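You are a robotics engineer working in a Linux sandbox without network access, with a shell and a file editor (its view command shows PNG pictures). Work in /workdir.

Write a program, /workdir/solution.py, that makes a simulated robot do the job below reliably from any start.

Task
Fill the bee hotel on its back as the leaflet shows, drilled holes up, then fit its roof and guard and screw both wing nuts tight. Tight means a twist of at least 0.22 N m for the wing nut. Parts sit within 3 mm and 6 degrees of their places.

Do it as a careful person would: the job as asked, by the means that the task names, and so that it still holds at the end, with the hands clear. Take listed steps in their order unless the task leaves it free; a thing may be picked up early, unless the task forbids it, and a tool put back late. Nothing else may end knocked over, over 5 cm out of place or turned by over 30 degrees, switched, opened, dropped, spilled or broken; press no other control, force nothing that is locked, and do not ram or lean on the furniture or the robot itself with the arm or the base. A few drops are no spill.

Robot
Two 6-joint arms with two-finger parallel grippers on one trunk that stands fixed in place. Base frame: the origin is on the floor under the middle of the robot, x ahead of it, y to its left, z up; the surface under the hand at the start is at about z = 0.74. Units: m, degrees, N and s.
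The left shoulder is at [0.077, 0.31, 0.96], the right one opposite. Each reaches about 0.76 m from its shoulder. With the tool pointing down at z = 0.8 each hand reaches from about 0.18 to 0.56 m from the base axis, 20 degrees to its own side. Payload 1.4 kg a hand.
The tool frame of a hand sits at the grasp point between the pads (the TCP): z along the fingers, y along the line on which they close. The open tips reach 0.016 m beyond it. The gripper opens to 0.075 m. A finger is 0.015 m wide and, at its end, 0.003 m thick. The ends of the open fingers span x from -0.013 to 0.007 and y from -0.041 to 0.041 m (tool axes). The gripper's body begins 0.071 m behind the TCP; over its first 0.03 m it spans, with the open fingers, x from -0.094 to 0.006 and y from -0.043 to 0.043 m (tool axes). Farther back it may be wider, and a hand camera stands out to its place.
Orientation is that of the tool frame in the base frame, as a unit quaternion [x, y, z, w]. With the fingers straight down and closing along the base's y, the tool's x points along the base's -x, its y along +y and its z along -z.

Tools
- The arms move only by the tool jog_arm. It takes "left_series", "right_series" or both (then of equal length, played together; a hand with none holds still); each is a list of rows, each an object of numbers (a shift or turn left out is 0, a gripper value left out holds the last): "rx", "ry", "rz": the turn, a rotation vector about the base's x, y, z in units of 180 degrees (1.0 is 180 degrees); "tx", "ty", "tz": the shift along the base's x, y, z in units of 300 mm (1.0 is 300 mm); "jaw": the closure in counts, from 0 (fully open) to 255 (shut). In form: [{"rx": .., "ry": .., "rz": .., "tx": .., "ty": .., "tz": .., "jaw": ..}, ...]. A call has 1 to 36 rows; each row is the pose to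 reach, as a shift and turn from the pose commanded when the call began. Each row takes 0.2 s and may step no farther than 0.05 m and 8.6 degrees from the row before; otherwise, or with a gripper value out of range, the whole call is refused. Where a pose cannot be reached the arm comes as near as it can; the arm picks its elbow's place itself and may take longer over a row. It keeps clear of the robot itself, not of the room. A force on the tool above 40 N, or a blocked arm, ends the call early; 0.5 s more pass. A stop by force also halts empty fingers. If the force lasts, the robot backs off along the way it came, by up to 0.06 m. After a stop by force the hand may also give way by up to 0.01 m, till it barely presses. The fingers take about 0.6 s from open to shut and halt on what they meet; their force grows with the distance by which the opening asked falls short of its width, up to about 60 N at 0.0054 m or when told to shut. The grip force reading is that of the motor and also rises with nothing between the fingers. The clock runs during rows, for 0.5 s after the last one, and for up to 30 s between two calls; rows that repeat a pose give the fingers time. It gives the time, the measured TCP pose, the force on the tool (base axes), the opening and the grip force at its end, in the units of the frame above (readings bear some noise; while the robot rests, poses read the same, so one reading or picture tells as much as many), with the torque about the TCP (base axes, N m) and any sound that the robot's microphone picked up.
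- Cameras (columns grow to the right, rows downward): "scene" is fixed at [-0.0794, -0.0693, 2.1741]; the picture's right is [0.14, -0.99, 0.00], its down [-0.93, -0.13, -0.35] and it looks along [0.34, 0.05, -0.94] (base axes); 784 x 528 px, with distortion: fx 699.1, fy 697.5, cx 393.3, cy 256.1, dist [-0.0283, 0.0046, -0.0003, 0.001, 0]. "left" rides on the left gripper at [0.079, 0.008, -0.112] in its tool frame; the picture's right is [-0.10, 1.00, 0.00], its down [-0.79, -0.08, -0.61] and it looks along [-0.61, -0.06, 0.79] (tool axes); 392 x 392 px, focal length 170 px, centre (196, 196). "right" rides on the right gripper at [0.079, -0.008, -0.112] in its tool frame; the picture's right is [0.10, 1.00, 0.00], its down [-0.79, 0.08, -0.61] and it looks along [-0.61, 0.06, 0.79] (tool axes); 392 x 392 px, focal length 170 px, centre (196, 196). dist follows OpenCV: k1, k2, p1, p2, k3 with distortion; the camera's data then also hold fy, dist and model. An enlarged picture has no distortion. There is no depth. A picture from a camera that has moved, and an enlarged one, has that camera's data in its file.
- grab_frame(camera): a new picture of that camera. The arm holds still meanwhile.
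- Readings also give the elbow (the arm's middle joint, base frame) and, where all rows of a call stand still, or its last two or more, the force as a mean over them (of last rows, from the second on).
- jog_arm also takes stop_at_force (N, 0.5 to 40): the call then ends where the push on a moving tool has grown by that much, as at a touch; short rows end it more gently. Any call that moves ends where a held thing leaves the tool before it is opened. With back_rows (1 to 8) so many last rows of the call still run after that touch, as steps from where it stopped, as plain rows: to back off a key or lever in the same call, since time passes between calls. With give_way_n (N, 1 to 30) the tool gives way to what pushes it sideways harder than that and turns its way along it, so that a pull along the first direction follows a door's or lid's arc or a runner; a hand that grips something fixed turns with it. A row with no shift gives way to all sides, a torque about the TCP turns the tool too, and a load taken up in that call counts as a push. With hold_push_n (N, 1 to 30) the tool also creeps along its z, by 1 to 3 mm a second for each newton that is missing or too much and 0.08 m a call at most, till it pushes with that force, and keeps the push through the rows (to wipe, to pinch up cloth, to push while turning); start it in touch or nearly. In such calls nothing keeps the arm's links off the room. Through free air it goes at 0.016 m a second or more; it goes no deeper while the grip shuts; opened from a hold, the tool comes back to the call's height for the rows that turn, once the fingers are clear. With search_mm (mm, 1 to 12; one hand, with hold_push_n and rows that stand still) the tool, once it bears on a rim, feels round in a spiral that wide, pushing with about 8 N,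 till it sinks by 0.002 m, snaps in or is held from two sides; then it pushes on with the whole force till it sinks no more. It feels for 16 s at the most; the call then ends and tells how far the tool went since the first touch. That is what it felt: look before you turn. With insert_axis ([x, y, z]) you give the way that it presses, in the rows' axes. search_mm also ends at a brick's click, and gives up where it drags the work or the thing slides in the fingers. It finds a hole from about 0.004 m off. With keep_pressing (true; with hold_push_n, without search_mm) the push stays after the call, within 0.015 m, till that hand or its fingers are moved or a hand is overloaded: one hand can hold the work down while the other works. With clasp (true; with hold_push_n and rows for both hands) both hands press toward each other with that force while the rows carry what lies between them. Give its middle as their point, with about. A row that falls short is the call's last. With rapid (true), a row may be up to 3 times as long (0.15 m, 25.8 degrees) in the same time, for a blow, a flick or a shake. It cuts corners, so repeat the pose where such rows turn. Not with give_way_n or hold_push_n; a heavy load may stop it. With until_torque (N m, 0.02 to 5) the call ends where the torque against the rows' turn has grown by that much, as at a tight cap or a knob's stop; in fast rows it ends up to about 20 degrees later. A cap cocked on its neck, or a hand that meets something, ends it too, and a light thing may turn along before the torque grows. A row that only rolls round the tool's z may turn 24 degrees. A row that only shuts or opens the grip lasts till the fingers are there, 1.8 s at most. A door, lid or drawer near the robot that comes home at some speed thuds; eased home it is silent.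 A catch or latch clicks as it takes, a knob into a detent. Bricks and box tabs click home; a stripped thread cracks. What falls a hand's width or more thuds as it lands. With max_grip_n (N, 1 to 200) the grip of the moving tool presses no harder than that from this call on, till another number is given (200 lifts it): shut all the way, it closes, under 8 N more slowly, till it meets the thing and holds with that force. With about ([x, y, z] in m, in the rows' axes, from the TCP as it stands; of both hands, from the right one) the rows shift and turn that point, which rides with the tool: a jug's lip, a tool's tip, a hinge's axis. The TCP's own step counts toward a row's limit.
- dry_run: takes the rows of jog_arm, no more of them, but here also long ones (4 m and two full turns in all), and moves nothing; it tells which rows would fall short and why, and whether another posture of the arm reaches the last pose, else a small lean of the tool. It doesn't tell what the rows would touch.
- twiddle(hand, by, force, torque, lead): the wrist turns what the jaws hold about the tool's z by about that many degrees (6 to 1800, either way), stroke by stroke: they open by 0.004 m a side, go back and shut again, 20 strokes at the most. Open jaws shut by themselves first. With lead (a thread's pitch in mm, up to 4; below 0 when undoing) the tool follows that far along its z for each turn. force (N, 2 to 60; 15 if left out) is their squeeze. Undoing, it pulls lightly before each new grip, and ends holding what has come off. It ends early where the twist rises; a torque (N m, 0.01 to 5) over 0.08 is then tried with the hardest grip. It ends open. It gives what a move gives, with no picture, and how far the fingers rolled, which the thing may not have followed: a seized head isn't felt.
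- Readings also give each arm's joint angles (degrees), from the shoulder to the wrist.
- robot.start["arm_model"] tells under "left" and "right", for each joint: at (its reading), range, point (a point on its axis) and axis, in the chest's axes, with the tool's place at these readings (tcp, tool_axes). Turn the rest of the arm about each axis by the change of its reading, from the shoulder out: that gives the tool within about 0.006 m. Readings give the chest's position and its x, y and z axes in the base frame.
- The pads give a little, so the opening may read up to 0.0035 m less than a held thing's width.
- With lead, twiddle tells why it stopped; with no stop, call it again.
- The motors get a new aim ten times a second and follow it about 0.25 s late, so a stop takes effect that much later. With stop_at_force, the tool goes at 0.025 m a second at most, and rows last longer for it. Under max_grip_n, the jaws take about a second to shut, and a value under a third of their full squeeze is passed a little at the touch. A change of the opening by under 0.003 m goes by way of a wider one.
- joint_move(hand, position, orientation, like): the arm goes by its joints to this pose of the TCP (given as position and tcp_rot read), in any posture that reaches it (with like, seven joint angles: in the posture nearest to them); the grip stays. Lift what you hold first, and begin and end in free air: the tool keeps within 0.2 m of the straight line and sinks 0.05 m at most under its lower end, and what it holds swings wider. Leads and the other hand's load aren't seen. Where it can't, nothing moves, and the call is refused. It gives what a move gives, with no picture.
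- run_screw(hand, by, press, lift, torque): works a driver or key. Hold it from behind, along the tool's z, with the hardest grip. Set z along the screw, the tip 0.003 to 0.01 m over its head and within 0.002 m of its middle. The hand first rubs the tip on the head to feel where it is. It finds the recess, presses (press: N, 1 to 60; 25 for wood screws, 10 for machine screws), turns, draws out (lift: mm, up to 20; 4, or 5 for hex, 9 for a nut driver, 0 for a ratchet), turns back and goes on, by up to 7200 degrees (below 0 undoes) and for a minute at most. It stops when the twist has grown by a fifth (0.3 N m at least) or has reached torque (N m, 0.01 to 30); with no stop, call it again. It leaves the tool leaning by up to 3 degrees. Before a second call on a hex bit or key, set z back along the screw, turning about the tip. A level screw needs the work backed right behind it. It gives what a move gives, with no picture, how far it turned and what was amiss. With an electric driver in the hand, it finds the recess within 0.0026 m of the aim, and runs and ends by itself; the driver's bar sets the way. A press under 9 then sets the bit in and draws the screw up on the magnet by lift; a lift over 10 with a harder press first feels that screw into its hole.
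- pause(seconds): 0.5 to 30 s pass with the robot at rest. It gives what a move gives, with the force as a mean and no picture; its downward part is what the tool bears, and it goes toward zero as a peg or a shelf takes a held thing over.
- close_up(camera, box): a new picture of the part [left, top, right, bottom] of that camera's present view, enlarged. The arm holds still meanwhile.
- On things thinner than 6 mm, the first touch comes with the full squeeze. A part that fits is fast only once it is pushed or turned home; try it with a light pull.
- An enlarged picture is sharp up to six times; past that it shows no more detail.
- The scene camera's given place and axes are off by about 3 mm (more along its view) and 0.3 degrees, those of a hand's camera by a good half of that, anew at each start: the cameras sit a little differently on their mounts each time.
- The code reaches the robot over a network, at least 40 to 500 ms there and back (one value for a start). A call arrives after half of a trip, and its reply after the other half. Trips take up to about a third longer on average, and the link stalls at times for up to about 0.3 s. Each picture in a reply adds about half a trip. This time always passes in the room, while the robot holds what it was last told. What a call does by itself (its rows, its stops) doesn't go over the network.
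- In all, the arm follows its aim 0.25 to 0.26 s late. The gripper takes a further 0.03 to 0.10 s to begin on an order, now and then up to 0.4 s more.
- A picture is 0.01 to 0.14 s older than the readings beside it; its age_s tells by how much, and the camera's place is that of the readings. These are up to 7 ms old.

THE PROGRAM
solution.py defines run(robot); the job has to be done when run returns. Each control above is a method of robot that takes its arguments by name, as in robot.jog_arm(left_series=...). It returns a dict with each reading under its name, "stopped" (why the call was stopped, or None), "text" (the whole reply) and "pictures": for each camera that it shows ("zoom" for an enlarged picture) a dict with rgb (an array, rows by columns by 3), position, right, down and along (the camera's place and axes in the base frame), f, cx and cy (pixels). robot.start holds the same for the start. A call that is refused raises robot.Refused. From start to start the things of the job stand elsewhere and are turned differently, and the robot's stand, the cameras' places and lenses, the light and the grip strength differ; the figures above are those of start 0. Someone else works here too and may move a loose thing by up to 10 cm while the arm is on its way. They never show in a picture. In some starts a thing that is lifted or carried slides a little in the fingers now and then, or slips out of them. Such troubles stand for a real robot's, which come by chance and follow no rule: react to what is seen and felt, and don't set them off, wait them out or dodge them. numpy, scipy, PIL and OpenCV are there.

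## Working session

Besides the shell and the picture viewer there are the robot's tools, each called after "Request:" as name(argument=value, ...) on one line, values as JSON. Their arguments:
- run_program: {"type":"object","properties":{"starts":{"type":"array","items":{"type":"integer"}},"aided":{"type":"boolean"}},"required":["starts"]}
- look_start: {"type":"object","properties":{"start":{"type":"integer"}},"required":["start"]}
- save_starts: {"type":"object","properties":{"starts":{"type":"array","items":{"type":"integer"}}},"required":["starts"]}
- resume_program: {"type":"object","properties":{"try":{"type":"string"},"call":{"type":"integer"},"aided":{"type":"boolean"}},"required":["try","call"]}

Start 0 reads:
clock: 0.0
left_position: [0.2695, 0.457, 1.0219]
left_tcp_rot: [-0.002, 1.0, 0.008, -0.001]
left_ft_force: [0.3, 0.4, 0.6]
left_wrist_torque: [0.0, 0.02, -0.02]
left_finger_gap: 0.075
left_grasp_force: 0.1
left_joint angles: [-31.3, 6.0, 0.0, 88.7, 84.9, 90.8, -31.1]
left_elbow: [0.1028, 0.3249, 1.2212]
right_position: [0.2946, -0.154, 0.981]
right_tcp_rot: [-0.003, 1.0, -0.009, -0.007]
right_ft_force: [-0.4, 0.3, 0.5]
right_wrist_torque: [-0.02, 0.01, 0.0]
right_finger_gap: 0.075
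right_grasp_force: 0.1
right_joint angles: [27.9, 10.3, 0.0, 93.3, 77.6, 90.5, 27.7]
right_elbow: [0.1178, -0.2687, 1.2196]
chest position: [0.0001, -0.0001, 0.96]
chest axes: [[1.0, 0.0004, 0.0], [-0.0004, 1.0, 0.0], [0.0, 0.0, 1.0]]
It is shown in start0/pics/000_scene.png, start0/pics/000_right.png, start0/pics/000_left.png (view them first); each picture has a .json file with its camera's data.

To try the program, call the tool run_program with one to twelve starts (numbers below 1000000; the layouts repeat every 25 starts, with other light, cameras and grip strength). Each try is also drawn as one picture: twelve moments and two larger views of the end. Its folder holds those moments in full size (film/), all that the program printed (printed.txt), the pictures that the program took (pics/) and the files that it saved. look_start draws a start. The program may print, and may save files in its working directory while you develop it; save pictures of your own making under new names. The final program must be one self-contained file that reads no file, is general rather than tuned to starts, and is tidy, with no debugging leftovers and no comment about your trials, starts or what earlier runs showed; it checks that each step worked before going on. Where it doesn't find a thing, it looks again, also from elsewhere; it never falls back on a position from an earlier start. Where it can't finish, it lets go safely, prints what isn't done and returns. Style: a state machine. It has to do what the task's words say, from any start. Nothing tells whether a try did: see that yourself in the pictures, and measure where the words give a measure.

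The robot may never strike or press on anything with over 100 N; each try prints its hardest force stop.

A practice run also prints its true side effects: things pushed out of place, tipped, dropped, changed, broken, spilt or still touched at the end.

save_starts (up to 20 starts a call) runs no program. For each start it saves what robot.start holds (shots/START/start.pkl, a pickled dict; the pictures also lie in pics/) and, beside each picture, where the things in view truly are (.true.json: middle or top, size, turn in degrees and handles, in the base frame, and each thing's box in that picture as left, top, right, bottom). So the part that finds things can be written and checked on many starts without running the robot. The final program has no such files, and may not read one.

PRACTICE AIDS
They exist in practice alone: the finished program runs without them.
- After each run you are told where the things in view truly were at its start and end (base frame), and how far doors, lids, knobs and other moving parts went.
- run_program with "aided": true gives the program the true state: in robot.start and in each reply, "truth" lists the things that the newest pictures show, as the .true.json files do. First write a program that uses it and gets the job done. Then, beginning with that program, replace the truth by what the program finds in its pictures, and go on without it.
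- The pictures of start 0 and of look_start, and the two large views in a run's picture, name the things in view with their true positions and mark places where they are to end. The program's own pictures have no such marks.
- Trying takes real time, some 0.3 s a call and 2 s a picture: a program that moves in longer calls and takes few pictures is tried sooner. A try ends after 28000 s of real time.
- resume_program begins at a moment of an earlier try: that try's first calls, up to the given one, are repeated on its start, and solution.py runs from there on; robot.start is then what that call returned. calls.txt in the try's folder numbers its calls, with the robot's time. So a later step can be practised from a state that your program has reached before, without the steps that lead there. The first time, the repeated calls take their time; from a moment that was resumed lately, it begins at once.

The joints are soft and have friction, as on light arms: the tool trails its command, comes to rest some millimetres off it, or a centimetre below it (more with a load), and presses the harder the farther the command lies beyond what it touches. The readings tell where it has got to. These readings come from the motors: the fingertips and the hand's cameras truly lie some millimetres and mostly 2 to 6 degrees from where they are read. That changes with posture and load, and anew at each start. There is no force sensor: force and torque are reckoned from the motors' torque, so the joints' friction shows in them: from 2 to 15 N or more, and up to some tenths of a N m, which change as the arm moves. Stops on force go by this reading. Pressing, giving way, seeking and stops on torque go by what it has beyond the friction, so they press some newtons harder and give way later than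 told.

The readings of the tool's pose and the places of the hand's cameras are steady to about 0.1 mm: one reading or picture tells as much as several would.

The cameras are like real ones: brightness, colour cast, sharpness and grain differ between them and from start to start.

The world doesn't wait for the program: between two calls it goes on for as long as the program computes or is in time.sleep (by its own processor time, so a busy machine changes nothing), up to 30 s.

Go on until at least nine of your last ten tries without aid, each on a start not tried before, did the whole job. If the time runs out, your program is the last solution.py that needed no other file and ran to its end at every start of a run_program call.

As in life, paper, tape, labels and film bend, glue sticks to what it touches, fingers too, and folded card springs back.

```bash
cd /workdir; ls -laR . | head -50; cat start0/pics/*.json; nproc; free -g; python3 -V; pip list 2>/dev/null
```

```text
.:
total 16
drwxr-xr-x  4 agent agent 4096 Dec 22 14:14 .
drwxr-xr-x 22 root  root  4096 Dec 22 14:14 ..
drwxr-xr-x  2 agent agent 4096 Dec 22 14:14 pics
drwxr-xr-x  3 agent agent 4096 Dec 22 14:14 start0

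./pics:
total 8
drwxr-xr-x 2 agent agent 4096 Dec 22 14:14 .
drwxr-xr-x 4 agent agent 4096 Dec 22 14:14 ..

./start0:
total 12
drwxr-xr-x 3 agent agent 4096 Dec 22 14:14 .
drwxr-xr-x 4 agent agent 4096 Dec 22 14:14 ..
drwxr-xr-x 2 agent agent 4096 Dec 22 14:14 pics

./start0/pics:
total 996
drwxr-xr-x 2 agent agent   4096 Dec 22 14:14 .
drwxr-xr-x 3 agent agent   4096 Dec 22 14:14 ..
-rw-r--r-- 1 agent agent    197 Jan  1  1970 000_left.json
-rw-r--r-- 1 agent agent 217701 Jan  1  1970 000_left.png
-rw-r--r-- 1 agent agent    198 Jan  1  1970 000_right.json
-rw-r--r-- 1 agent agent 219344 Jan  1  1970 000_right.png
-rw-r--r-- 1 agent agent    277 Jan  1  1970 000_scene.json
-rw-r--r-- 1 agent agent 555974 Jan  1  1970 000_scene.png
{"position": [0.1899, 0.4632, 1.1358], "right": [0.093, 0.9956, 0.0153], "down": [0.7878, -0.0829, 0.6104], "along": [0.6089, -0.0447, -0.792], "f": 169.7, "cx": 196.0, "cy": 196.0, "age_s": 0.031}{"position": [0.2179, -0.1601, 1.0951], "right": [-0.103, 0.9945, -0.0154], "down": [0.7941, 0.0916, 0.6009], "along": [0.599, 0.0496, -0.7991], "f": 169.7, "cx": 196.0, "cy": 196.0, "age_s": 0.043}{"position": [-0.0794, -0.0693, 2.1741], "right": [0.1353, -0.9908, 0.0], "down": [-0.9298, -0.127, -0.3455], "along": [0.3423, 0.0468, -0.9384], "f": 699.1, "cx": 393.3, "cy": 256.1, "fy": 697.5, "dist": [-0.0283, 0.0046, -0.0003, 0.001, 0], "model": "radial", "age_s": 0.103}2
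               total        used        free      shared  buff/cache   available
Mem:               3           0           3           0           0           3
Swap:              0           0           0
Python 3.13.15
```

View /workdir/start0/pics/000_scene.png

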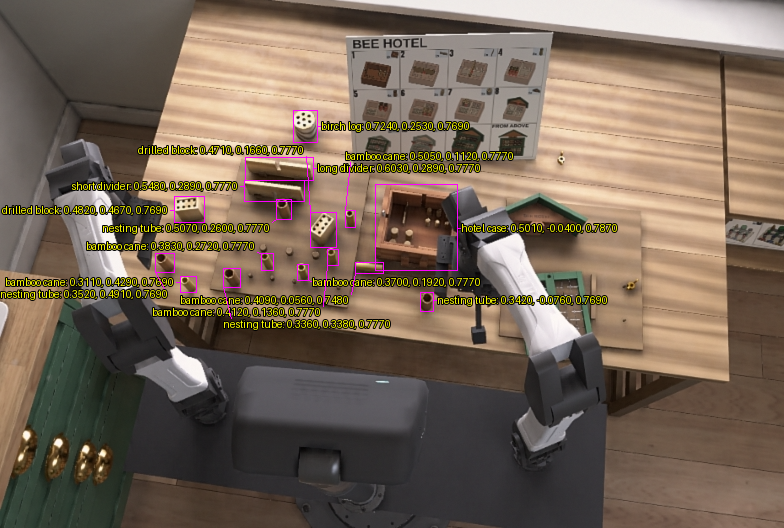

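View /workdir/start0/pics/000_right.png

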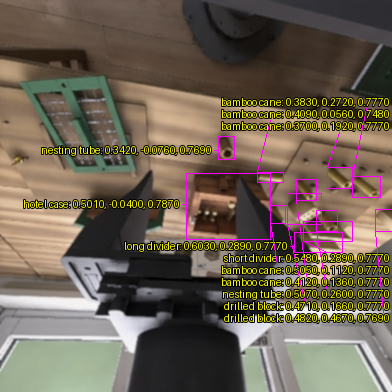

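View /workdir/start0/pics/000_left.png

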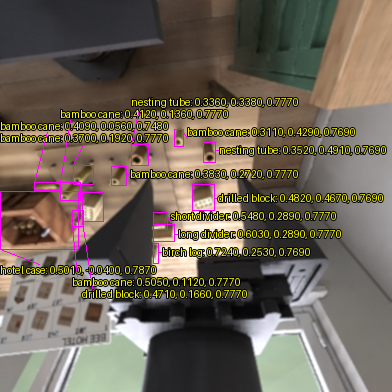

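Request:
save_starts(starts=[0,1,2,3,4,5,6,7,8,9,10,11])

```text
shots/0: start.pkl, pics/000_scene.true.json, pics/000_right.true.json, pics/000_left.true.json
shots/1: start.pkl, pics/000_scene.true.json, pics/000_right.true.json, pics/000_left.true.json
shots/2: start.pkl, pics/000_scene.true.json, pics/000_right.true.json, pics/000_left.true.json
shots/3: start.pkl, pics/000_scene.true.json, pics/000_right.true.json, pics/000_left.true.json
shots/4: start.pkl, pics/000_scene.true.json, pics/000_right.true.json, pics/000_left.true.json
shots/5: start.pkl, pics/000_scene.true.json, pics/000_right.true.json, pics/000_left.true.json
shots/6: start.pkl, pics/000_scene.true.json, pics/000_right.true.json, pics/000_left.true.json
shots/7: start.pkl, pics/000_scene.true.json, pics/000_right.true.json, pics/000_left.true.json
shots/8: start.pkl, pics/000_scene.true.json, pics/000_right.true.json, pics/000_left.true.json
shots/9: start.pkl, pics/000_scene.true.json, pics/000_right.true.json, pics/000_left.true.json
shots/10: start.pkl, pics/000_scene.true.json, pics/000_right.true.json, pics/000_left.true.json
shots/11: start.pkl, pics/000_scene.true.json, pics/000_right.true.json, pics/000_left.true.json
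```

```bash
cd /workdir; ls -R shots/0; cat shots/0/pics/000_scene.true.json; python3 -c "
import pickle
s=pickle.load(open('shots/0/start.pkl','rb'))
for k,v in s.items():
    if k=='pictures':
        for c,p in v.items(): print(c,{a:(b if a!='rgb' else b.shape) for a,b in p.items()})
    else: print(k,v)
"; python3 -c "
import numpy,scipy,cv2,PIL;print(numpy.__version__,scipy.__version__,cv2.__version__,PIL.__version__)"; python3 -c "import matplotlib"; python3 -c "import torch"; which gcc g++
```

```text
shots/0:
pics
start.pkl

shots/0/pics:
000_left.json
000_left.png
000_left.true.json
000_right.json
000_right.png
000_right.true.json
000_scene.json
000_scene.png
000_scene.true.json
{"time_s": 0.0, "things": [{"name": "hotel case", "centre": [0.501, -0.04, 0.787], "size": [0.17, 0.157, 0.094], "yaw": 89.0, "tilt": 0, "foot_top_z": [0.74, 0.834], "box": [375, 184, 457, 270]}, {"name": "long divider", "centre": [0.603, 0.289, 0.777], "size": [0.147, 0.008, 0.058], "yaw": -90.0, "tilt": 0, "foot_top_z": [0.748, 0.806], "box": [245, 157, 313, 180]}, {"name": "short divider", "centre": [0.548, 0.289, 0.777], "size": [0.125, 0.008, 0.058], "yaw": -90.0, "tilt": 0, "foot_top_z": [0.748, 0.806], "box": [244, 180, 304, 201]}, {"name": "bamboo cane", "centre": [0.505, 0.112, 0.777], "size": [0.018, 0.018, 0.058], "yaw": 65.0, "tilt": 0, "foot_top_z": [0.748, 0.806], "box": [345, 210, 355, 227]}, {"name": "bamboo cane", "centre": [0.37, 0.192, 0.777], "size": [0.018, 0.018, 0.058], "yaw": 174.0, "tilt": 0, "foot_top_z": [0.748, 0.806], "box": [297, 264, 308, 280]}, {"name": "bamboo cane", "centre": [0.409, 0.056, 0.748], "size": [0.018, 0.018, 0.058], "yaw": -180.0, "tilt": 90, "foot_top_z": [0.737, 0.76], "box": [355, 262, 383, 273]}, {"name": "bamboo cane", "centre": [0.383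, 0.272, 0.777], "size": [0.018, 0.018, 0.058], "yaw": 92.0, "tilt": 0, "foot_top_z": [0.748, 0.806], "box": [261, 253, 273, 270]}, {"name": "bamboo cane", "centre": [0.311, 0.429, 0.769], "size": [0.018, 0.018, 0.058], "yaw": 45.0, "tilt": 0, "foot_top_z": [0.74, 0.798], "box": [180, 276, 196, 292]}, {"name": "bamboo cane", "centre": [0.412, 0.136, 0.777], "size": [0.018, 0.018, 0.058], "yaw": 176.0, "tilt": 0, "foot_top_z": [0.748, 0.806], "box": [327, 249, 338, 265]}, {"name": "nesting tube", "centre": [0.507, 0.26, 0.777], "size": [0.024, 0.024, 0.058], "yaw": -23.0, "tilt": 0, "foot_top_z": [0.748, 0.806], "box": [276, 199, 291, 219]}, {"name": "nesting tube", "centre": [0.336, 0.338, 0.777], "size": [0.024, 0.024, 0.058], "yaw": 165.0, "tilt": 0, "foot_top_z": [0.748, 0.806], "box": [223, 268, 240, 287]}, {"name": "nesting tube", "centre": [0.352, 0.491, 0.769], "size": [0.024, 0.024, 0.058], "yaw": -104.0, "tilt": 0, "foot_top_z": [0.74, 0.798], "box": [155, 253, 174, 272]}, {"name": "nesting tube", "centre": [0.342, -0.076, 0.769], "size": [0.024, 0.024, 0.058], "yaw": 135.0, "tilt": 0, "foot_top_z": [0.74, 0.798], "box": [420, 292, 433, 311]}, {"name": "drilled block", "centre": [0.471, 0.166, 0.777], "size": [0.029, 0.051, 0.058], "yaw": 64.0, "tilt": 0, "foot_top_z": [0.748, 0.806], "box": [310, 212, 336, 247]}, {"name": "drilled block", "centre": [0.482, 0.467, 0.769], "size": [0.029, 0.051, 0.058], "yaw": 15.0, "tilt": 0, "foot_top_z": [0.74, 0.798], "box": [174, 196, 204, 222]}, {"name": "birch log", "centre": [0.724, 0.253, 0.769], "size": [0.05, 0.05, 0.058], "yaw": 136.0, "tilt": 0, "foot_top_z": [0.74, 0.798], "box": [293, 110, 317, 142]}]}stopped None
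text clock: 0.0
left_position: [0.2695, 0.457, 1.0219]
left_tcp_rot: [-0.002, 1.0, 0.008, -0.001]
left_ft_force: [0.3, 0.4, 0.6]
left_wrist_torque: [0.0, 0.02, -0.02]
left_finger_gap: 0.075
left_grasp_force: 0.1
left_joint angles: [-31.3, 6.0, 0.0, 88.7, 84.9, 90.8, -31.1]
left_elbow: [0.1028, 0.3249, 1.2212]
right_position: [0.2946, -0.154, 0.981]
right_tcp_rot: [-0.003, 1.0, -0.009, -0.007]
right_ft_force: [-0.4, 0.3, 0.5]
right_wrist_torque: [-0.02, 0.01, 0.0]
right_finger_gap: 0.075
right_grasp_force: 0.1
right_joint angles: [27.9, 10.3, 0.0, 93.3, 77.6, 90.5, 27.7]
right_elbow: [0.1178, -0.2687, 1.2196]
chest position: [0.0001, -0.0001, 0.96]
chest axes: [[1.0, 0.0004, 0.0], [-0.0004, 1.0, 0.0], [0.0, 0.0, 1.0]]
clock 0.0
left_position [0.2695, 0.457, 1.0219]
left_tcp_rot [-0.002, 1.0, 0.008, -0.001]
left_ft_force [0.3, 0.4, 0.6]
left_wrist_torque [0.0, 0.02, -0.02]
left_finger_gap 0.075
left_grasp_force 0.1
left_joint angles [-31.3, 6.0, 0.0, 88.7, 84.9, 90.8, -31.1]
left_elbow [0.1028, 0.3249, 1.2212]
right_position [0.2946, -0.154, 0.981]
right_tcp_rot [-0.003, 1.0, -0.009, -0.007]
right_ft_force [-0.4, 0.3, 0.5]
right_wrist_torque [-0.02, 0.01, 0.0]
right_finger_gap 0.075
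right_grasp_force 0.1
right_joint angles [27.9, 10.3, 0.0, 93.3, 77.6, 90.5, 27.7]
right_elbow [0.1178, -0.2687, 1.2196]
chest position [0.0001, -0.0001, 0.96]
chest axes [[1.0, 0.0004, 0.0], [-0.0004, 1.0, 0.0], [0.0, 0.0, 1.0]]
scene {'position': array([-0.0794, -0.0693,  2.1741]), 'right': array([ 0.1353, -0.9908,  0.    ]), 'down': array([-0.9298, -0.127 , -0.3455]), 'along': array([ 0.3423,  0.0468, -0.9384]), 'f': 699.1, 'cx': 393.3, 'cy': 256.1, 'fy': 697.5, 'dist': array([-0.0283,  0.0046, -0.0003,  0.001 ,  0.    ]), 'model': 'radial', 'age_s': 0.103, 'rgb': (528, 784, 3)}
right {'position': array([ 0.2179, -0.1601,  1.0951]), 'right': array([-0.103 ,  0.9945, -0.0154]), 'down': array([0.7941, 0.0916, 0.6009]), 'along': array([ 0.599 ,  0.0496, -0.7991]), 'f': 169.7, 'cx': 196.0, 'cy': 196.0, 'age_s': 0.043, 'rgb': (392, 392, 3)}
left {'position': array([0.1899, 0.4632, 1.1358]), 'right': array([0.093 , 0.9956, 0.0153]), 'down': array([ 0.7878, -0.0829,  0.6104]), 'along': array([ 0.6089, -0.0447, -0.792 ]), 'f': 169.7, 'cx': 196.0, 'cy': 196.0, 'age_s': 0.031, 'rgb': (392, 392, 3)}
arm_model {'left': {'at': [-31.31, 6.03, 0.0, 88.72, 84.9, 90.79, -31.13], 'range': [[-148.0, 173.0], [-88.0, 118.0], [0.0, 0.0], [2.0, 175.0], [-88.0, 88.0], [2.0, 178.0], [-118.0, 118.0]], 'point': [[0.06, 0.3, -0.0409], [0.0771, 0.3104, 0.0], [0.0771, 0.3104, 0.0], [0.1008, 0.3248, 0.2625], [0.3136, 0.4542, 0.3021], [0.3478, 0.475, 0.2283], [0.3139, 0.455, 0.1928]], 'axis': [[0.0, 0.0, -1.0], [-0.5196, 0.8544, 0.0], [0.0, 0.0, 0.0], [-0.5196, 0.8544, 0.0], [-0.5196, 0.8544, 0.0], [0.8544, 0.5196, 0.0062], [0.0018, -0.0149, 0.9999]], 'slides': [False, False, False, False, False, False, False], 'tcp': [0.2697, 0.4568, 0.0619], 'tool_axes': [[-1.0, -0.0032, 0.0018], [-0.0032, 0.9999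, 0.015], [-0.0018, 0.0149, -0.9999]]}, 'right': {'at': [27.92, 10.29, 0.0, 93.28, 77.58, 90.52, 27.68], 'range': [[-148.0, 173.0], [-88.0, 118.0], [0.0, 0.0], [2.0, 175.0], [-88.0, 88.0], [2.0, 178.0], [-118.0, 118.0]], 'point': [[0.06, -0.3, -0.0409], [0.0777, -0.2906, 0.0], [0.0777, -0.2906, 0.0], [0.1193, -0.2685, 0.2598], [0.3422, -0.1504, 0.2606], [0.3758, -0.1327, 0.1858], [0.3404, -0.1518, 0.1513]], 'axis': [[0.0, 0.0, 1.0], [-0.4682, 0.8836, 0.0], [0.0, 0.0, 0.0], [-0.4682, 0.8836, 0.0], [-0.4682, 0.8836, 0.0], [-0.8834, -0.4681, 0.0202], [-0.0136, -0.0175, -0.9998]], 'slides': [False, False, False, False, False, False, False], 'tcp': [0.2947, -0.1542, 0.0209], 'tool_axes': [[-0.9999, -0.0041, 0.0136], [-0.0043, 0.9998, -0.0175], [-0.0136, -0.0175, -0.9998]]}}
2.3.5 1.16.1 4.12.0 12.3.0Traceback (most recent call last):
  File "<string>", line 1, in <module>
    import matplotlib
ModuleNotFoundError: No module named 'matplotlib'
Traceback (most recent call last):
  File "<string>", line 1, in <module>
    import torch
ModuleNotFoundError: No module named 'torch'
which: no gcc in (/usr/local/sbin:/usr/local/bin:/usr/sbin:/usr/bin:/sbin:/bin)
which: no g++ in (/usr/local/sbin:/usr/local/bin:/usr/sbin:/usr/bin:/sbin:/bin)
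```

View /workdir/shots/0/pics/000_scene.png

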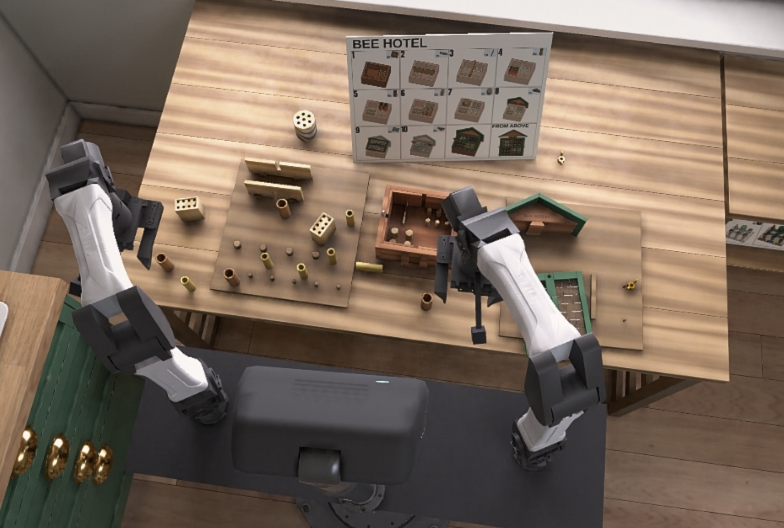

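```bash
cd /workdir; mkdir -p v; python3 -c "
from PIL import Image
ims=[Image.open(f'shots/{i}/pics/000_scene.png') for i in range(1,12)]
W=Image.new('RGB',(784*2,528*3))
for k,im in enumerate(ims[:6]): W.paste(im,((k%2)*784,(k//2)*528))
W.save('v/a.png')
W=Image.new('RGB',(784*2,528*3))
for k,im in enumerate(ims[6:]): W.paste(im,((k%2)*784,(k//2)*528))
W.save('v/b.png')
"; for i in 0 1 2 3; do python3 -c "
import json
for c in ['scene','left','right']:
  print($i,c)
  for t in json.load(open('shots/$i/pics/000_%s.true.json'%c))['things']: 
    if c=='scene' or t['name'] not in ('bamboo cane','nesting tube','drilled block'): print('  ',t['name'],t['centre'],t['size'],t['yaw'],t['tilt'],[k for k in t if k not in ('name','centre','size','yaw','tilt','box','foot_top_z')])
"; done
```

```text
0 scene
   hotel case [0.501, -0.04, 0.787] [0.17, 0.157, 0.094] 89.0 0 []
   long divider [0.603, 0.289, 0.777] [0.147, 0.008, 0.058] -90.0 0 []
   short divider [0.548, 0.289, 0.777] [0.125, 0.008, 0.058] -90.0 0 []
   bamboo cane [0.505, 0.112, 0.777] [0.018, 0.018, 0.058] 65.0 0 []
   bamboo cane [0.37, 0.192, 0.777] [0.018, 0.018, 0.058] 174.0 0 []
   bamboo cane [0.409, 0.056, 0.748] [0.018, 0.018, 0.058] -180.0 90 []
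   bamboo cane [0.383, 0.272, 0.777] [0.018, 0.018, 0.058] 92.0 0 []
   bamboo cane [0.311, 0.429, 0.769] [0.018, 0.018, 0.058] 45.0 0 []
   bamboo cane [0.412, 0.136, 0.777] [0.018, 0.018, 0.058] 176.0 0 []
   nesting tube [0.507, 0.26, 0.777] [0.024, 0.024, 0.058] -23.0 0 []
   nesting tube [0.336, 0.338, 0.777] [0.024, 0.024, 0.058] 165.0 0 []
   nesting tube [0.352, 0.491, 0.769] [0.024, 0.024, 0.058] -104.0 0 []
   nesting tube [0.342, -0.076, 0.769] [0.024, 0.024, 0.058] 135.0 0 []
   drilled block [0.471, 0.166, 0.777] [0.029, 0.051, 0.058] 64.0 0 []
   drilled block [0.482, 0.467, 0.769] [0.029, 0.051, 0.058] 15.0 0 []
   birch log [0.724, 0.253, 0.769] [0.05, 0.05, 0.058] 136.0 0 []
0 left
   hotel case [0.501, -0.04, 0.787] [0.17, 0.157, 0.094] 89.0 0 []
   long divider [0.603, 0.289, 0.777] [0.147, 0.008, 0.058] -90.0 0 []
   short divider [0.548, 0.289, 0.777] [0.125, 0.008, 0.058] -90.0 0 []
   birch log [0.724, 0.253, 0.769] [0.05, 0.05, 0.058] 136.0 0 []
0 right
   hotel case [0.501, -0.04, 0.787] [0.17, 0.157, 0.094] 89.0 0 []
   long divider [0.603, 0.289, 0.777] [0.147, 0.008, 0.058] -90.0 0 []
   short divider [0.548, 0.289, 0.777] [0.125, 0.008, 0.058] -90.0 0 []
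   birch log [0.724, 0.253, 0.769] [0.05, 0.05, 0.058] 136.0 0 []
1 scene
   hotel case [0.461, 0.04, 0.787] [0.17, 0.157, 0.094] -141.0 0 []
   long divider [0.555, 0.39, 0.777] [0.147, 0.008, 0.058] -90.0 0 []
   short divider [0.5, 0.39, 0.777] [0.125, 0.008, 0.058] -90.0 0 []
   bamboo cane [0.231, 0.398, 0.769] [0.018, 0.018, 0.058] 175.0 0 []
   bamboo cane [0.376, 0.414, 0.777] [0.018, 0.018, 0.058] -21.0 0 []
   bamboo cane [0.354, 0.368, 0.777] [0.018, 0.018, 0.058] 38.0 0 []
   bamboo cane [0.25, 0.074, 0.769] [0.018, 0.018, 0.058] -101.0 0 []
   bamboo cane [0.416, 0.325, 0.777] [0.018, 0.018, 0.058] -105.0 0 []
   bamboo cane [0.235, 0.351, 0.769] [0.018, 0.018, 0.058] -79.0 0 []
   nesting tube [0.439, 0.236, 0.777] [0.024, 0.024, 0.058] 110.0 0 []
   nesting tube [0.505, 0.521, 0.769] [0.024, 0.024, 0.058] 32.0 0 []
   nesting tube [0.432, 0.441, 0.777] [0.024, 0.024, 0.058] -156.0 0 []
   nesting tube [0.69, 0.41, 0.769] [0.024, 0.024, 0.058] 117.0 0 []
   drilled block [0.549, 0.251, 0.777] [0.029, 0.051, 0.058] 144.0 0 []
   drilled block [0.371, 0.499, 0.776] [0.029, 0.051, 0.058] -34.0 17 []
   birch log [0.67, 0.325, 0.769] [0.05, 0.05, 0.058] 106.0 0 []
1 left
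   hotel case [0.461, 0.04, 0.787] [0.17, 0.157, 0.094] -141.0 0 []
   long divider [0.555, 0.39, 0.777] [0.147, 0.008, 0.058] -90.0 0 []
   short divider [0.5, 0.39, 0.777] [0.125, 0.008, 0.058] -90.0 0 []
   birch log [0.67, 0.325, 0.769] [0.05, 0.05, 0.058] 106.0 0 []
1 right
   hotel case [0.461, 0.04, 0.787] [0.17, 0.157, 0.094] -141.0 0 []
   long divider [0.555, 0.39, 0.777] [0.147, 0.008, 0.058] -90.0 0 []
   short divider [0.5, 0.39, 0.777] [0.125, 0.008, 0.058] -90.0 0 []
   birch log [0.67, 0.325, 0.769] [0.05, 0.05, 0.058] 106.0 0 []
2 scene
   hotel case [0.477, 0.046, 0.787] [0.17, 0.157, 0.094] -104.0 0 []
   long divider [0.605, 0.39, 0.777] [0.147, 0.008, 0.058] -90.0 0 []
   short divider [0.55, 0.39, 0.777] [0.125, 0.008, 0.058] -90.0 0 []
   bamboo cane [0.477, 0.578, 0.769] [0.018, 0.018, 0.058] 101.0 0 []
   bamboo cane [0.579, 0.458, 0.777] [0.018, 0.018, 0.058] -5.0 0 []
   bamboo cane [0.282, 0.34, 0.769] [0.018, 0.018, 0.058] -152.0 0 []
   bamboo cane [0.329, 0.131, 0.769] [0.018, 0.018, 0.058] 19.0 0 []
   bamboo cane [0.301, 0.252, 0.769] [0.018, 0.018, 0.058] 119.0 0 []
   bamboo cane [0.514, 0.399, 0.777] [0.018, 0.018, 0.058] -91.0 0 []
   nesting tube [0.361, 0.532, 0.751] [0.024, 0.024, 0.058] 180.0 90 []
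   nesting tube [0.342, 0.066, 0.769] [0.024, 0.024, 0.058] -178.0 0 []
   nesting tube [0.48, 0.529, 0.751] [0.024, 0.024, 0.058] 173.0 90 []
   nesting tube [0.339, 0.301, 0.777] [0.024, 0.024, 0.058] 128.0 0 []
   drilled block [0.569, 0.586, 0.769] [0.029, 0.051, 0.058] 55.0 0 []
   drilled block [0.667, 0.322, 0.769] [0.029, 0.051, 0.058] 139.0 0 []
   birch log [0.565, 0.231, 0.777] [0.05, 0.05, 0.058] -25.0 0 []
2 left
   hotel case [0.477, 0.046, 0.787] [0.17, 0.157, 0.094] -104.0 0 []
   long divider [0.605, 0.39, 0.777] [0.147, 0.008, 0.058] -90.0 0 []
   short divider [0.55, 0.39, 0.777] [0.125, 0.008, 0.058] -90.0 0 []
   birch log [0.565, 0.231, 0.777] [0.05, 0.05, 0.058] -25.0 0 []
2 right
   hotel case [0.477, 0.046, 0.787] [0.17, 0.157, 0.094] -104.0 0 []
   long divider [0.605, 0.39, 0.777] [0.147, 0.008, 0.058] -90.0 0 []
   short divider [0.55, 0.39, 0.777] [0.125, 0.008, 0.058] -90.0 0 []
   birch log [0.565, 0.231, 0.777] [0.05, 0.05, 0.058] -25.0 0 []
3 scene
   hotel case [0.476, -0.005, 0.787] [0.17, 0.157, 0.094] -90.0 0 []
   long divider [0.605, 0.34, 0.777] [0.147, 0.008, 0.058] -90.0 0 []
   short divider [0.55, 0.34, 0.777] [0.125, 0.008, 0.058] -90.0 0 []
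   bamboo cane [0.368, 0.489, 0.769] [0.018, 0.018, 0.058] -175.0 0 []
   bamboo cane [0.374, 0.419, 0.777] [0.018, 0.018, 0.058] 127.0 0 []
   bamboo cane [0.588, 0.198, 0.777] [0.018, 0.018, 0.058] -164.0 0 []
   bamboo cane [0.675, 0.273, 0.769] [0.018, 0.018, 0.058] -116.0 0 []
   bamboo cane [0.421, 0.36, 0.777] [0.018, 0.018, 0.058] 176.0 0 []
   bamboo cane [0.445, 0.49, 0.769] [0.018, 0.018, 0.058] -174.0 0 []
   nesting tube [0.287, 0.372, 0.769] [0.024, 0.024, 0.058] 127.0 0 []
   nesting tube [0.316, 0.097, 0.769] [0.024, 0.024, 0.058] -31.0 0 []
   nesting tube [0.37, 0.378, 0.777] [0.024, 0.024, 0.058] -5.0 0 []
   nesting tube [0.364, 0.046, 0.769] [0.024, 0.024, 0.058] 69.0 0 []
   drilled block [0.292, 0.449, 0.773] [0.029, 0.051, 0.058] 88.0 11 []
   drilled block [0.393, 0.307, 0.777] [0.029, 0.051, 0.058] 57.0 0 []
   birch log [0.532, 0.223, 0.777] [0.05, 0.05, 0.058] 166.0 0 []
3 left
   hotel case [0.476, -0.005, 0.787] [0.17, 0.157, 0.094] -90.0 0 []
   long divider [0.605, 0.34, 0.777] [0.147, 0.008, 0.058] -90.0 0 []
   short divider [0.55, 0.34, 0.777] [0.125, 0.008, 0.058] -90.0 0 []
   birch log [0.532, 0.223, 0.777] [0.05, 0.05, 0.058] 166.0 0 []
3 right
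   hotel case [0.476, -0.005, 0.787] [0.17, 0.157, 0.094] -90.0 0 []
   long divider [0.605, 0.34, 0.777] [0.147, 0.008, 0.058] -90.0 0 []
   short divider [0.55, 0.34, 0.777] [0.125, 0.008, 0.058] -90.0 0 []
   birch log [0.532, 0.223, 0.777] [0.05, 0.05, 0.058] 166.0 0 []
```

View /workdir/v/a.png

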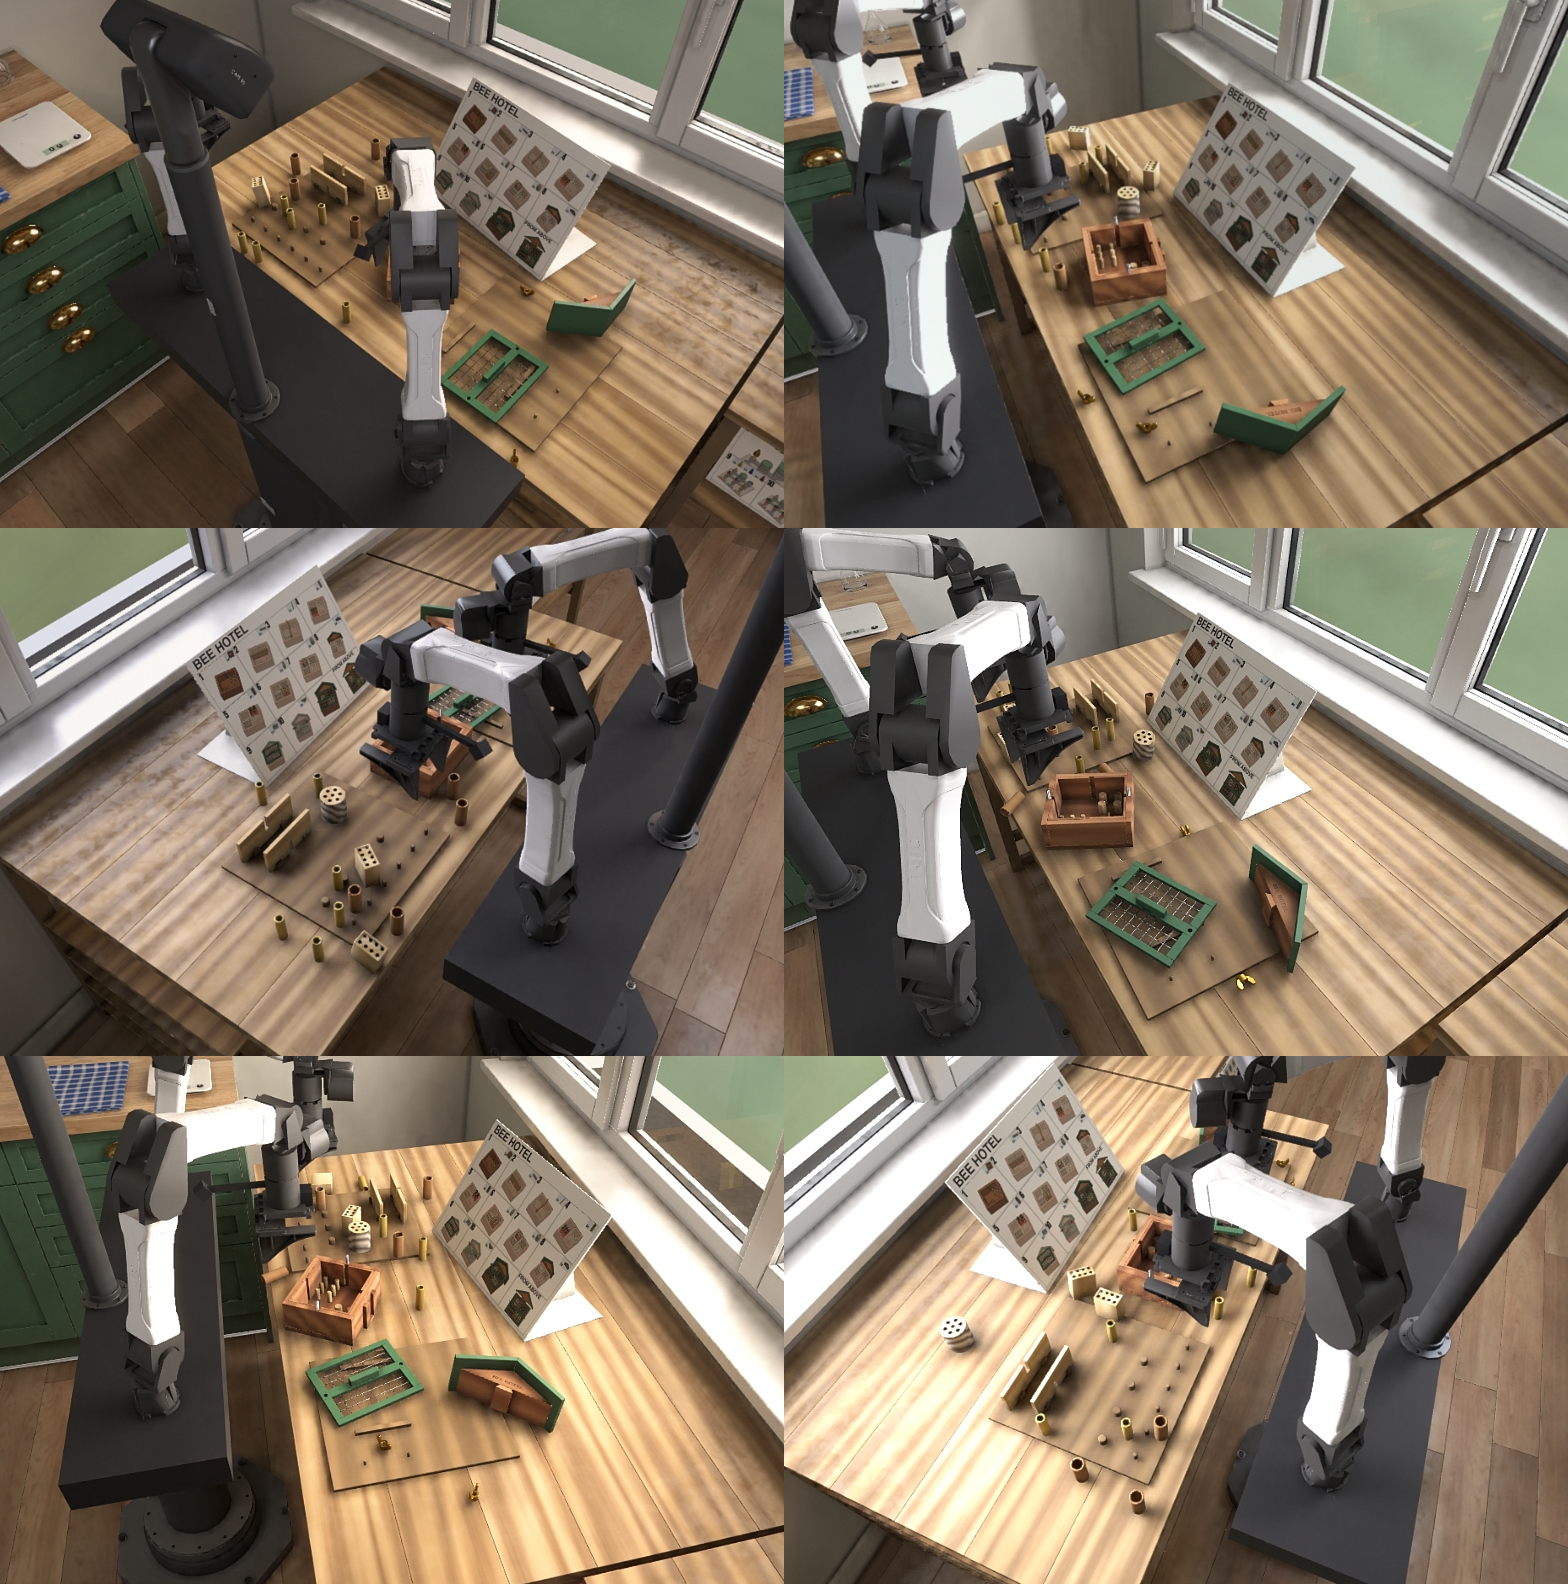

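View /workdir/v/b.png

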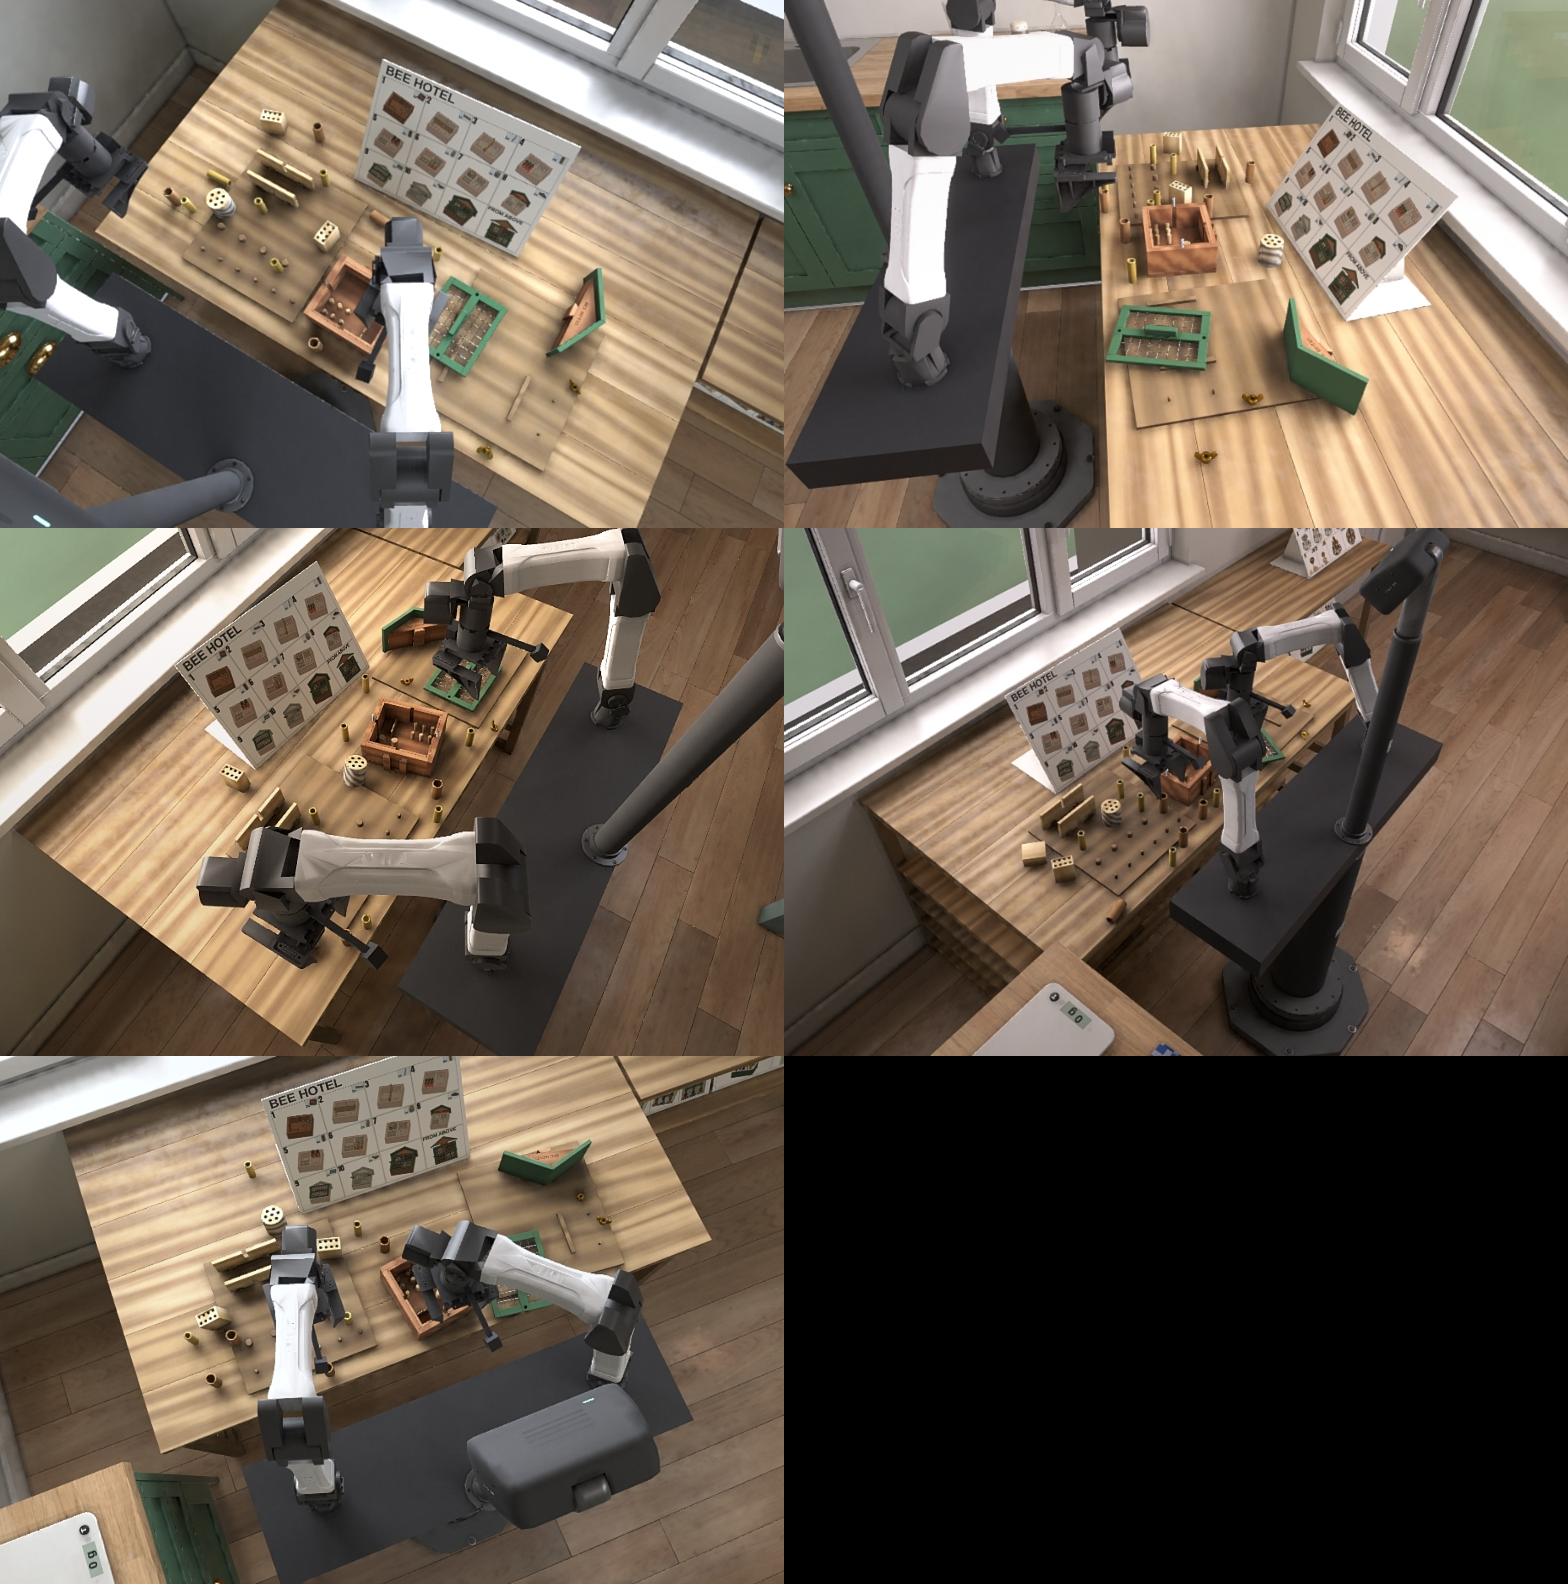

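```bash
cd /workdir; cat > solution.py <<'EOF'
import numpy as np, pickle
from PIL import Image
def run(robot):
    print(robot.start.get('truth'))
    print([m for m in dir(robot) if not m.startswith('_')])
    k=0
    for box in [[340,25,560,170],[345,45,450,125],[445,45,550,125],[345,95,450,170],[445,95,550,170],[365,175,470,275],[490,180,620,280],[220,150,350,250],[200,220,360,320]]:
        r=robot.close_up(camera='scene',box=box)
        z=r['pictures']['zoom']
        print(box,z['rgb'].shape,{a:b for a,b in z.items() if a!='rgb'}, r.get('clock'))
    print(r['text'])
EOF
```

```text
(no output)
```

Request:
run_program(starts=[0], aided=true)

```text
start 0: the program ran to its end; ended at 2 s after 9 calls; force stops 0; side effects: none; picture: runs/002_start0/film.png
truly, at the start (base frame, m): hotel case middle [0.501, -0.04, 0.787], turned 89.0 degrees; long divider middle [0.603, 0.289, 0.777], turned -90.0 degrees; short divider middle [0.548, 0.289, 0.777], turned -90.0 degrees; bamboo cane middle [0.505, 0.112, 0.777], turned 65.0 degrees; bamboo cane middle [0.37, 0.192, 0.777], turned 174.0 degrees; bamboo cane middle [0.409, 0.056, 0.748], turned -180.0 degrees; bamboo cane middle [0.383, 0.272, 0.777], turned 92.0 degrees; bamboo cane middle [0.311, 0.429, 0.769], turned 45.0 degrees; bamboo cane middle [0.412, 0.136, 0.777], turned 176.0 degrees; nesting tube middle [0.507, 0.26, 0.777], turned -23.0 degrees; nesting tube middle [0.336, 0.338, 0.777], turned 165.0 degrees; nesting tube middle [0.352, 0.491, 0.769], turned -104.0 degrees; nesting tube middle [0.342, -0.076, 0.769], turned 135.0 degrees; drilled block middle [0.471, 0.166, 0.777], turned 64.0 degrees; drilled block middle [0.482, 0.467, 0.769], turned 15.0 degrees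; birch log middle [0.724, 0.253, 0.769], turned 136.0 degrees
truly, at the end (base frame, m): hotel case middle [0.501, -0.04, 0.787], turned 89.0 degrees; long divider middle [0.603, 0.289, 0.777], turned -90.0 degrees; short divider middle [0.548, 0.289, 0.777], turned -90.0 degrees; bamboo cane middle [0.505, 0.112, 0.777], turned 65.0 degrees; bamboo cane middle [0.37, 0.192, 0.777], turned 174.0 degrees; bamboo cane middle [0.409, 0.056, 0.748], turned -180.0 degrees; bamboo cane middle [0.383, 0.272, 0.777], turned 92.0 degrees; bamboo cane middle [0.311, 0.429, 0.769], turned 45.0 degrees; bamboo cane middle [0.412, 0.136, 0.777], turned 176.0 degrees; nesting tube middle [0.507, 0.26, 0.777], turned -23.0 degrees; nesting tube middle [0.336, 0.338, 0.777], turned 165.0 degrees; nesting tube middle [0.352, 0.491, 0.769], turned -104.0 degrees; nesting tube middle [0.342, -0.076, 0.769], turned 135.0 degrees; drilled block middle [0.471, 0.166, 0.777], turned 64.0 degrees; drilled block middle [0.482, 0.467, 0.769], turned 15.0 degrees; birch log middle [0.724, 0.253, 0.769], turned 136.0 degrees
ray([-0.0794, -0.0693,  2.1741]), 'right': array([ 0.1353, -0.9908,  0.    ]), 'down': array([-0.9298, -0.127 , -0.3455]), 'along': array([ 0.3423,  0.0468, -0.9384]), 'f': 2482.5, 'cx': 190.0, 'cy': 829.5, 'age_s': 0.097} None
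[345, 45, 450, 125] (527, 784, 3) {'position': array([-0.0794, -0.0693,  2.1741]), 'right': array([ 0.1353, -0.9908,  0.    ]), 'down': array([-0.9298, -0.127 , -0.3455]), 'along': array([ 0.3423,  0.0468, -0.9384]), 'f': 4566.7, 'cx': 365.1, 'cy': 1385.8, 'age_s': 0.066} None
[445, 45, 550, 125] (527, 784, 3) {'position': array([-0.0794, -0.0693,  2.1741]), 'right': array([ 0.1353, -0.9908,  0.    ]), 'down': array([-0.9298, -0.127 , -0.3455]), 'along': array([ 0.3423,  0.0468, -0.9384]), 'f': 4561.9, 'cx': -289.5, 'cy': 1384.8, 'age_s': 0.092} None
[345, 95, 450, 170] (527, 784, 3) {'position': array([-0.0794, -0.0693,  2.1741]), 'right': array([ 0.1353, -0.9908,  0.    ]), 'down': array([-0.9298, -0.127 , -0.3455]), 'along': array([ 0.3423,  0.0468, -0.9384]), 'f': 4884.1, 'cx': 363.0, 'cy': 1130.0, 'age_s': 0.071} None
[445, 95, 550, 170] (527, 784, 3) {'position': array([-0.0794, -0.0693,  2.1741]), 'right': array([ 0.1353, -0.9908,  0.    ]), 'down': array([-0.9298, -0.127 , -0.3455]), 'along': array([ 0.3423,  0.0468, -0.9384]), 'f': 4878.6, 'cx': -336.3, 'cy': 1129.3, 'age_s': 0.097} None
[365, 175, 470, 275] (527, 784, 3) {'position': array([-0.0794, -0.0693,  2.1741]), 'right': array([ 0.1353, -0.9908,  0.    ]), 'down': array([-0.9298, -0.127 , -0.3455]), 'along': array([ 0.3423,  0.0468, -0.9384]), 'f': 3673.4, 'cx': 264.8, 'cy': 427.3, 'age_s': 0.11} None
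[490, 180, 620, 280] (527, 784, 3) {'position': array([-0.0794, -0.0693,  2.1741]), 'right': array([ 0.1353, -0.9908,  0.    ]), 'down': array([-0.9298, -0.127 , -0.3455]), 'along': array([ 0.3423,  0.0468, -0.9384]), 'f': 3667.2, 'cx': -457.7, 'cy': 400.9, 'age_s': 0.099} None
[220, 150, 350, 250] (527, 784, 3) {'position': array([-0.0794, -0.0693,  2.1741]), 'right': array([ 0.1353, -0.9908,  0.    ]), 'down': array([-0.9298, -0.127 , -0.3455]), 'along': array([ 0.3423,  0.0468, -0.9384]), 'f': 3664.2, 'cx': 960.9, 'cy': 558.7, 'age_s': 0.068} None
[200, 220, 360, 320] (527, 784, 3) {'position': array([-0.0794, -0.0693,  2.1741]), 'right': array([ 0.1353, -0.9908,  0.    ]), 'down': array([-0.9298, -0.127 , -0.3455]), 'along': array([ 0.3423,  0.0468, -0.9384]), 'f': 3411.5, 'cx': 946.5, 'cy': 195.1, 'age_s': 0.094} None
4.88 times; it has an f, cx and cy of its own
```

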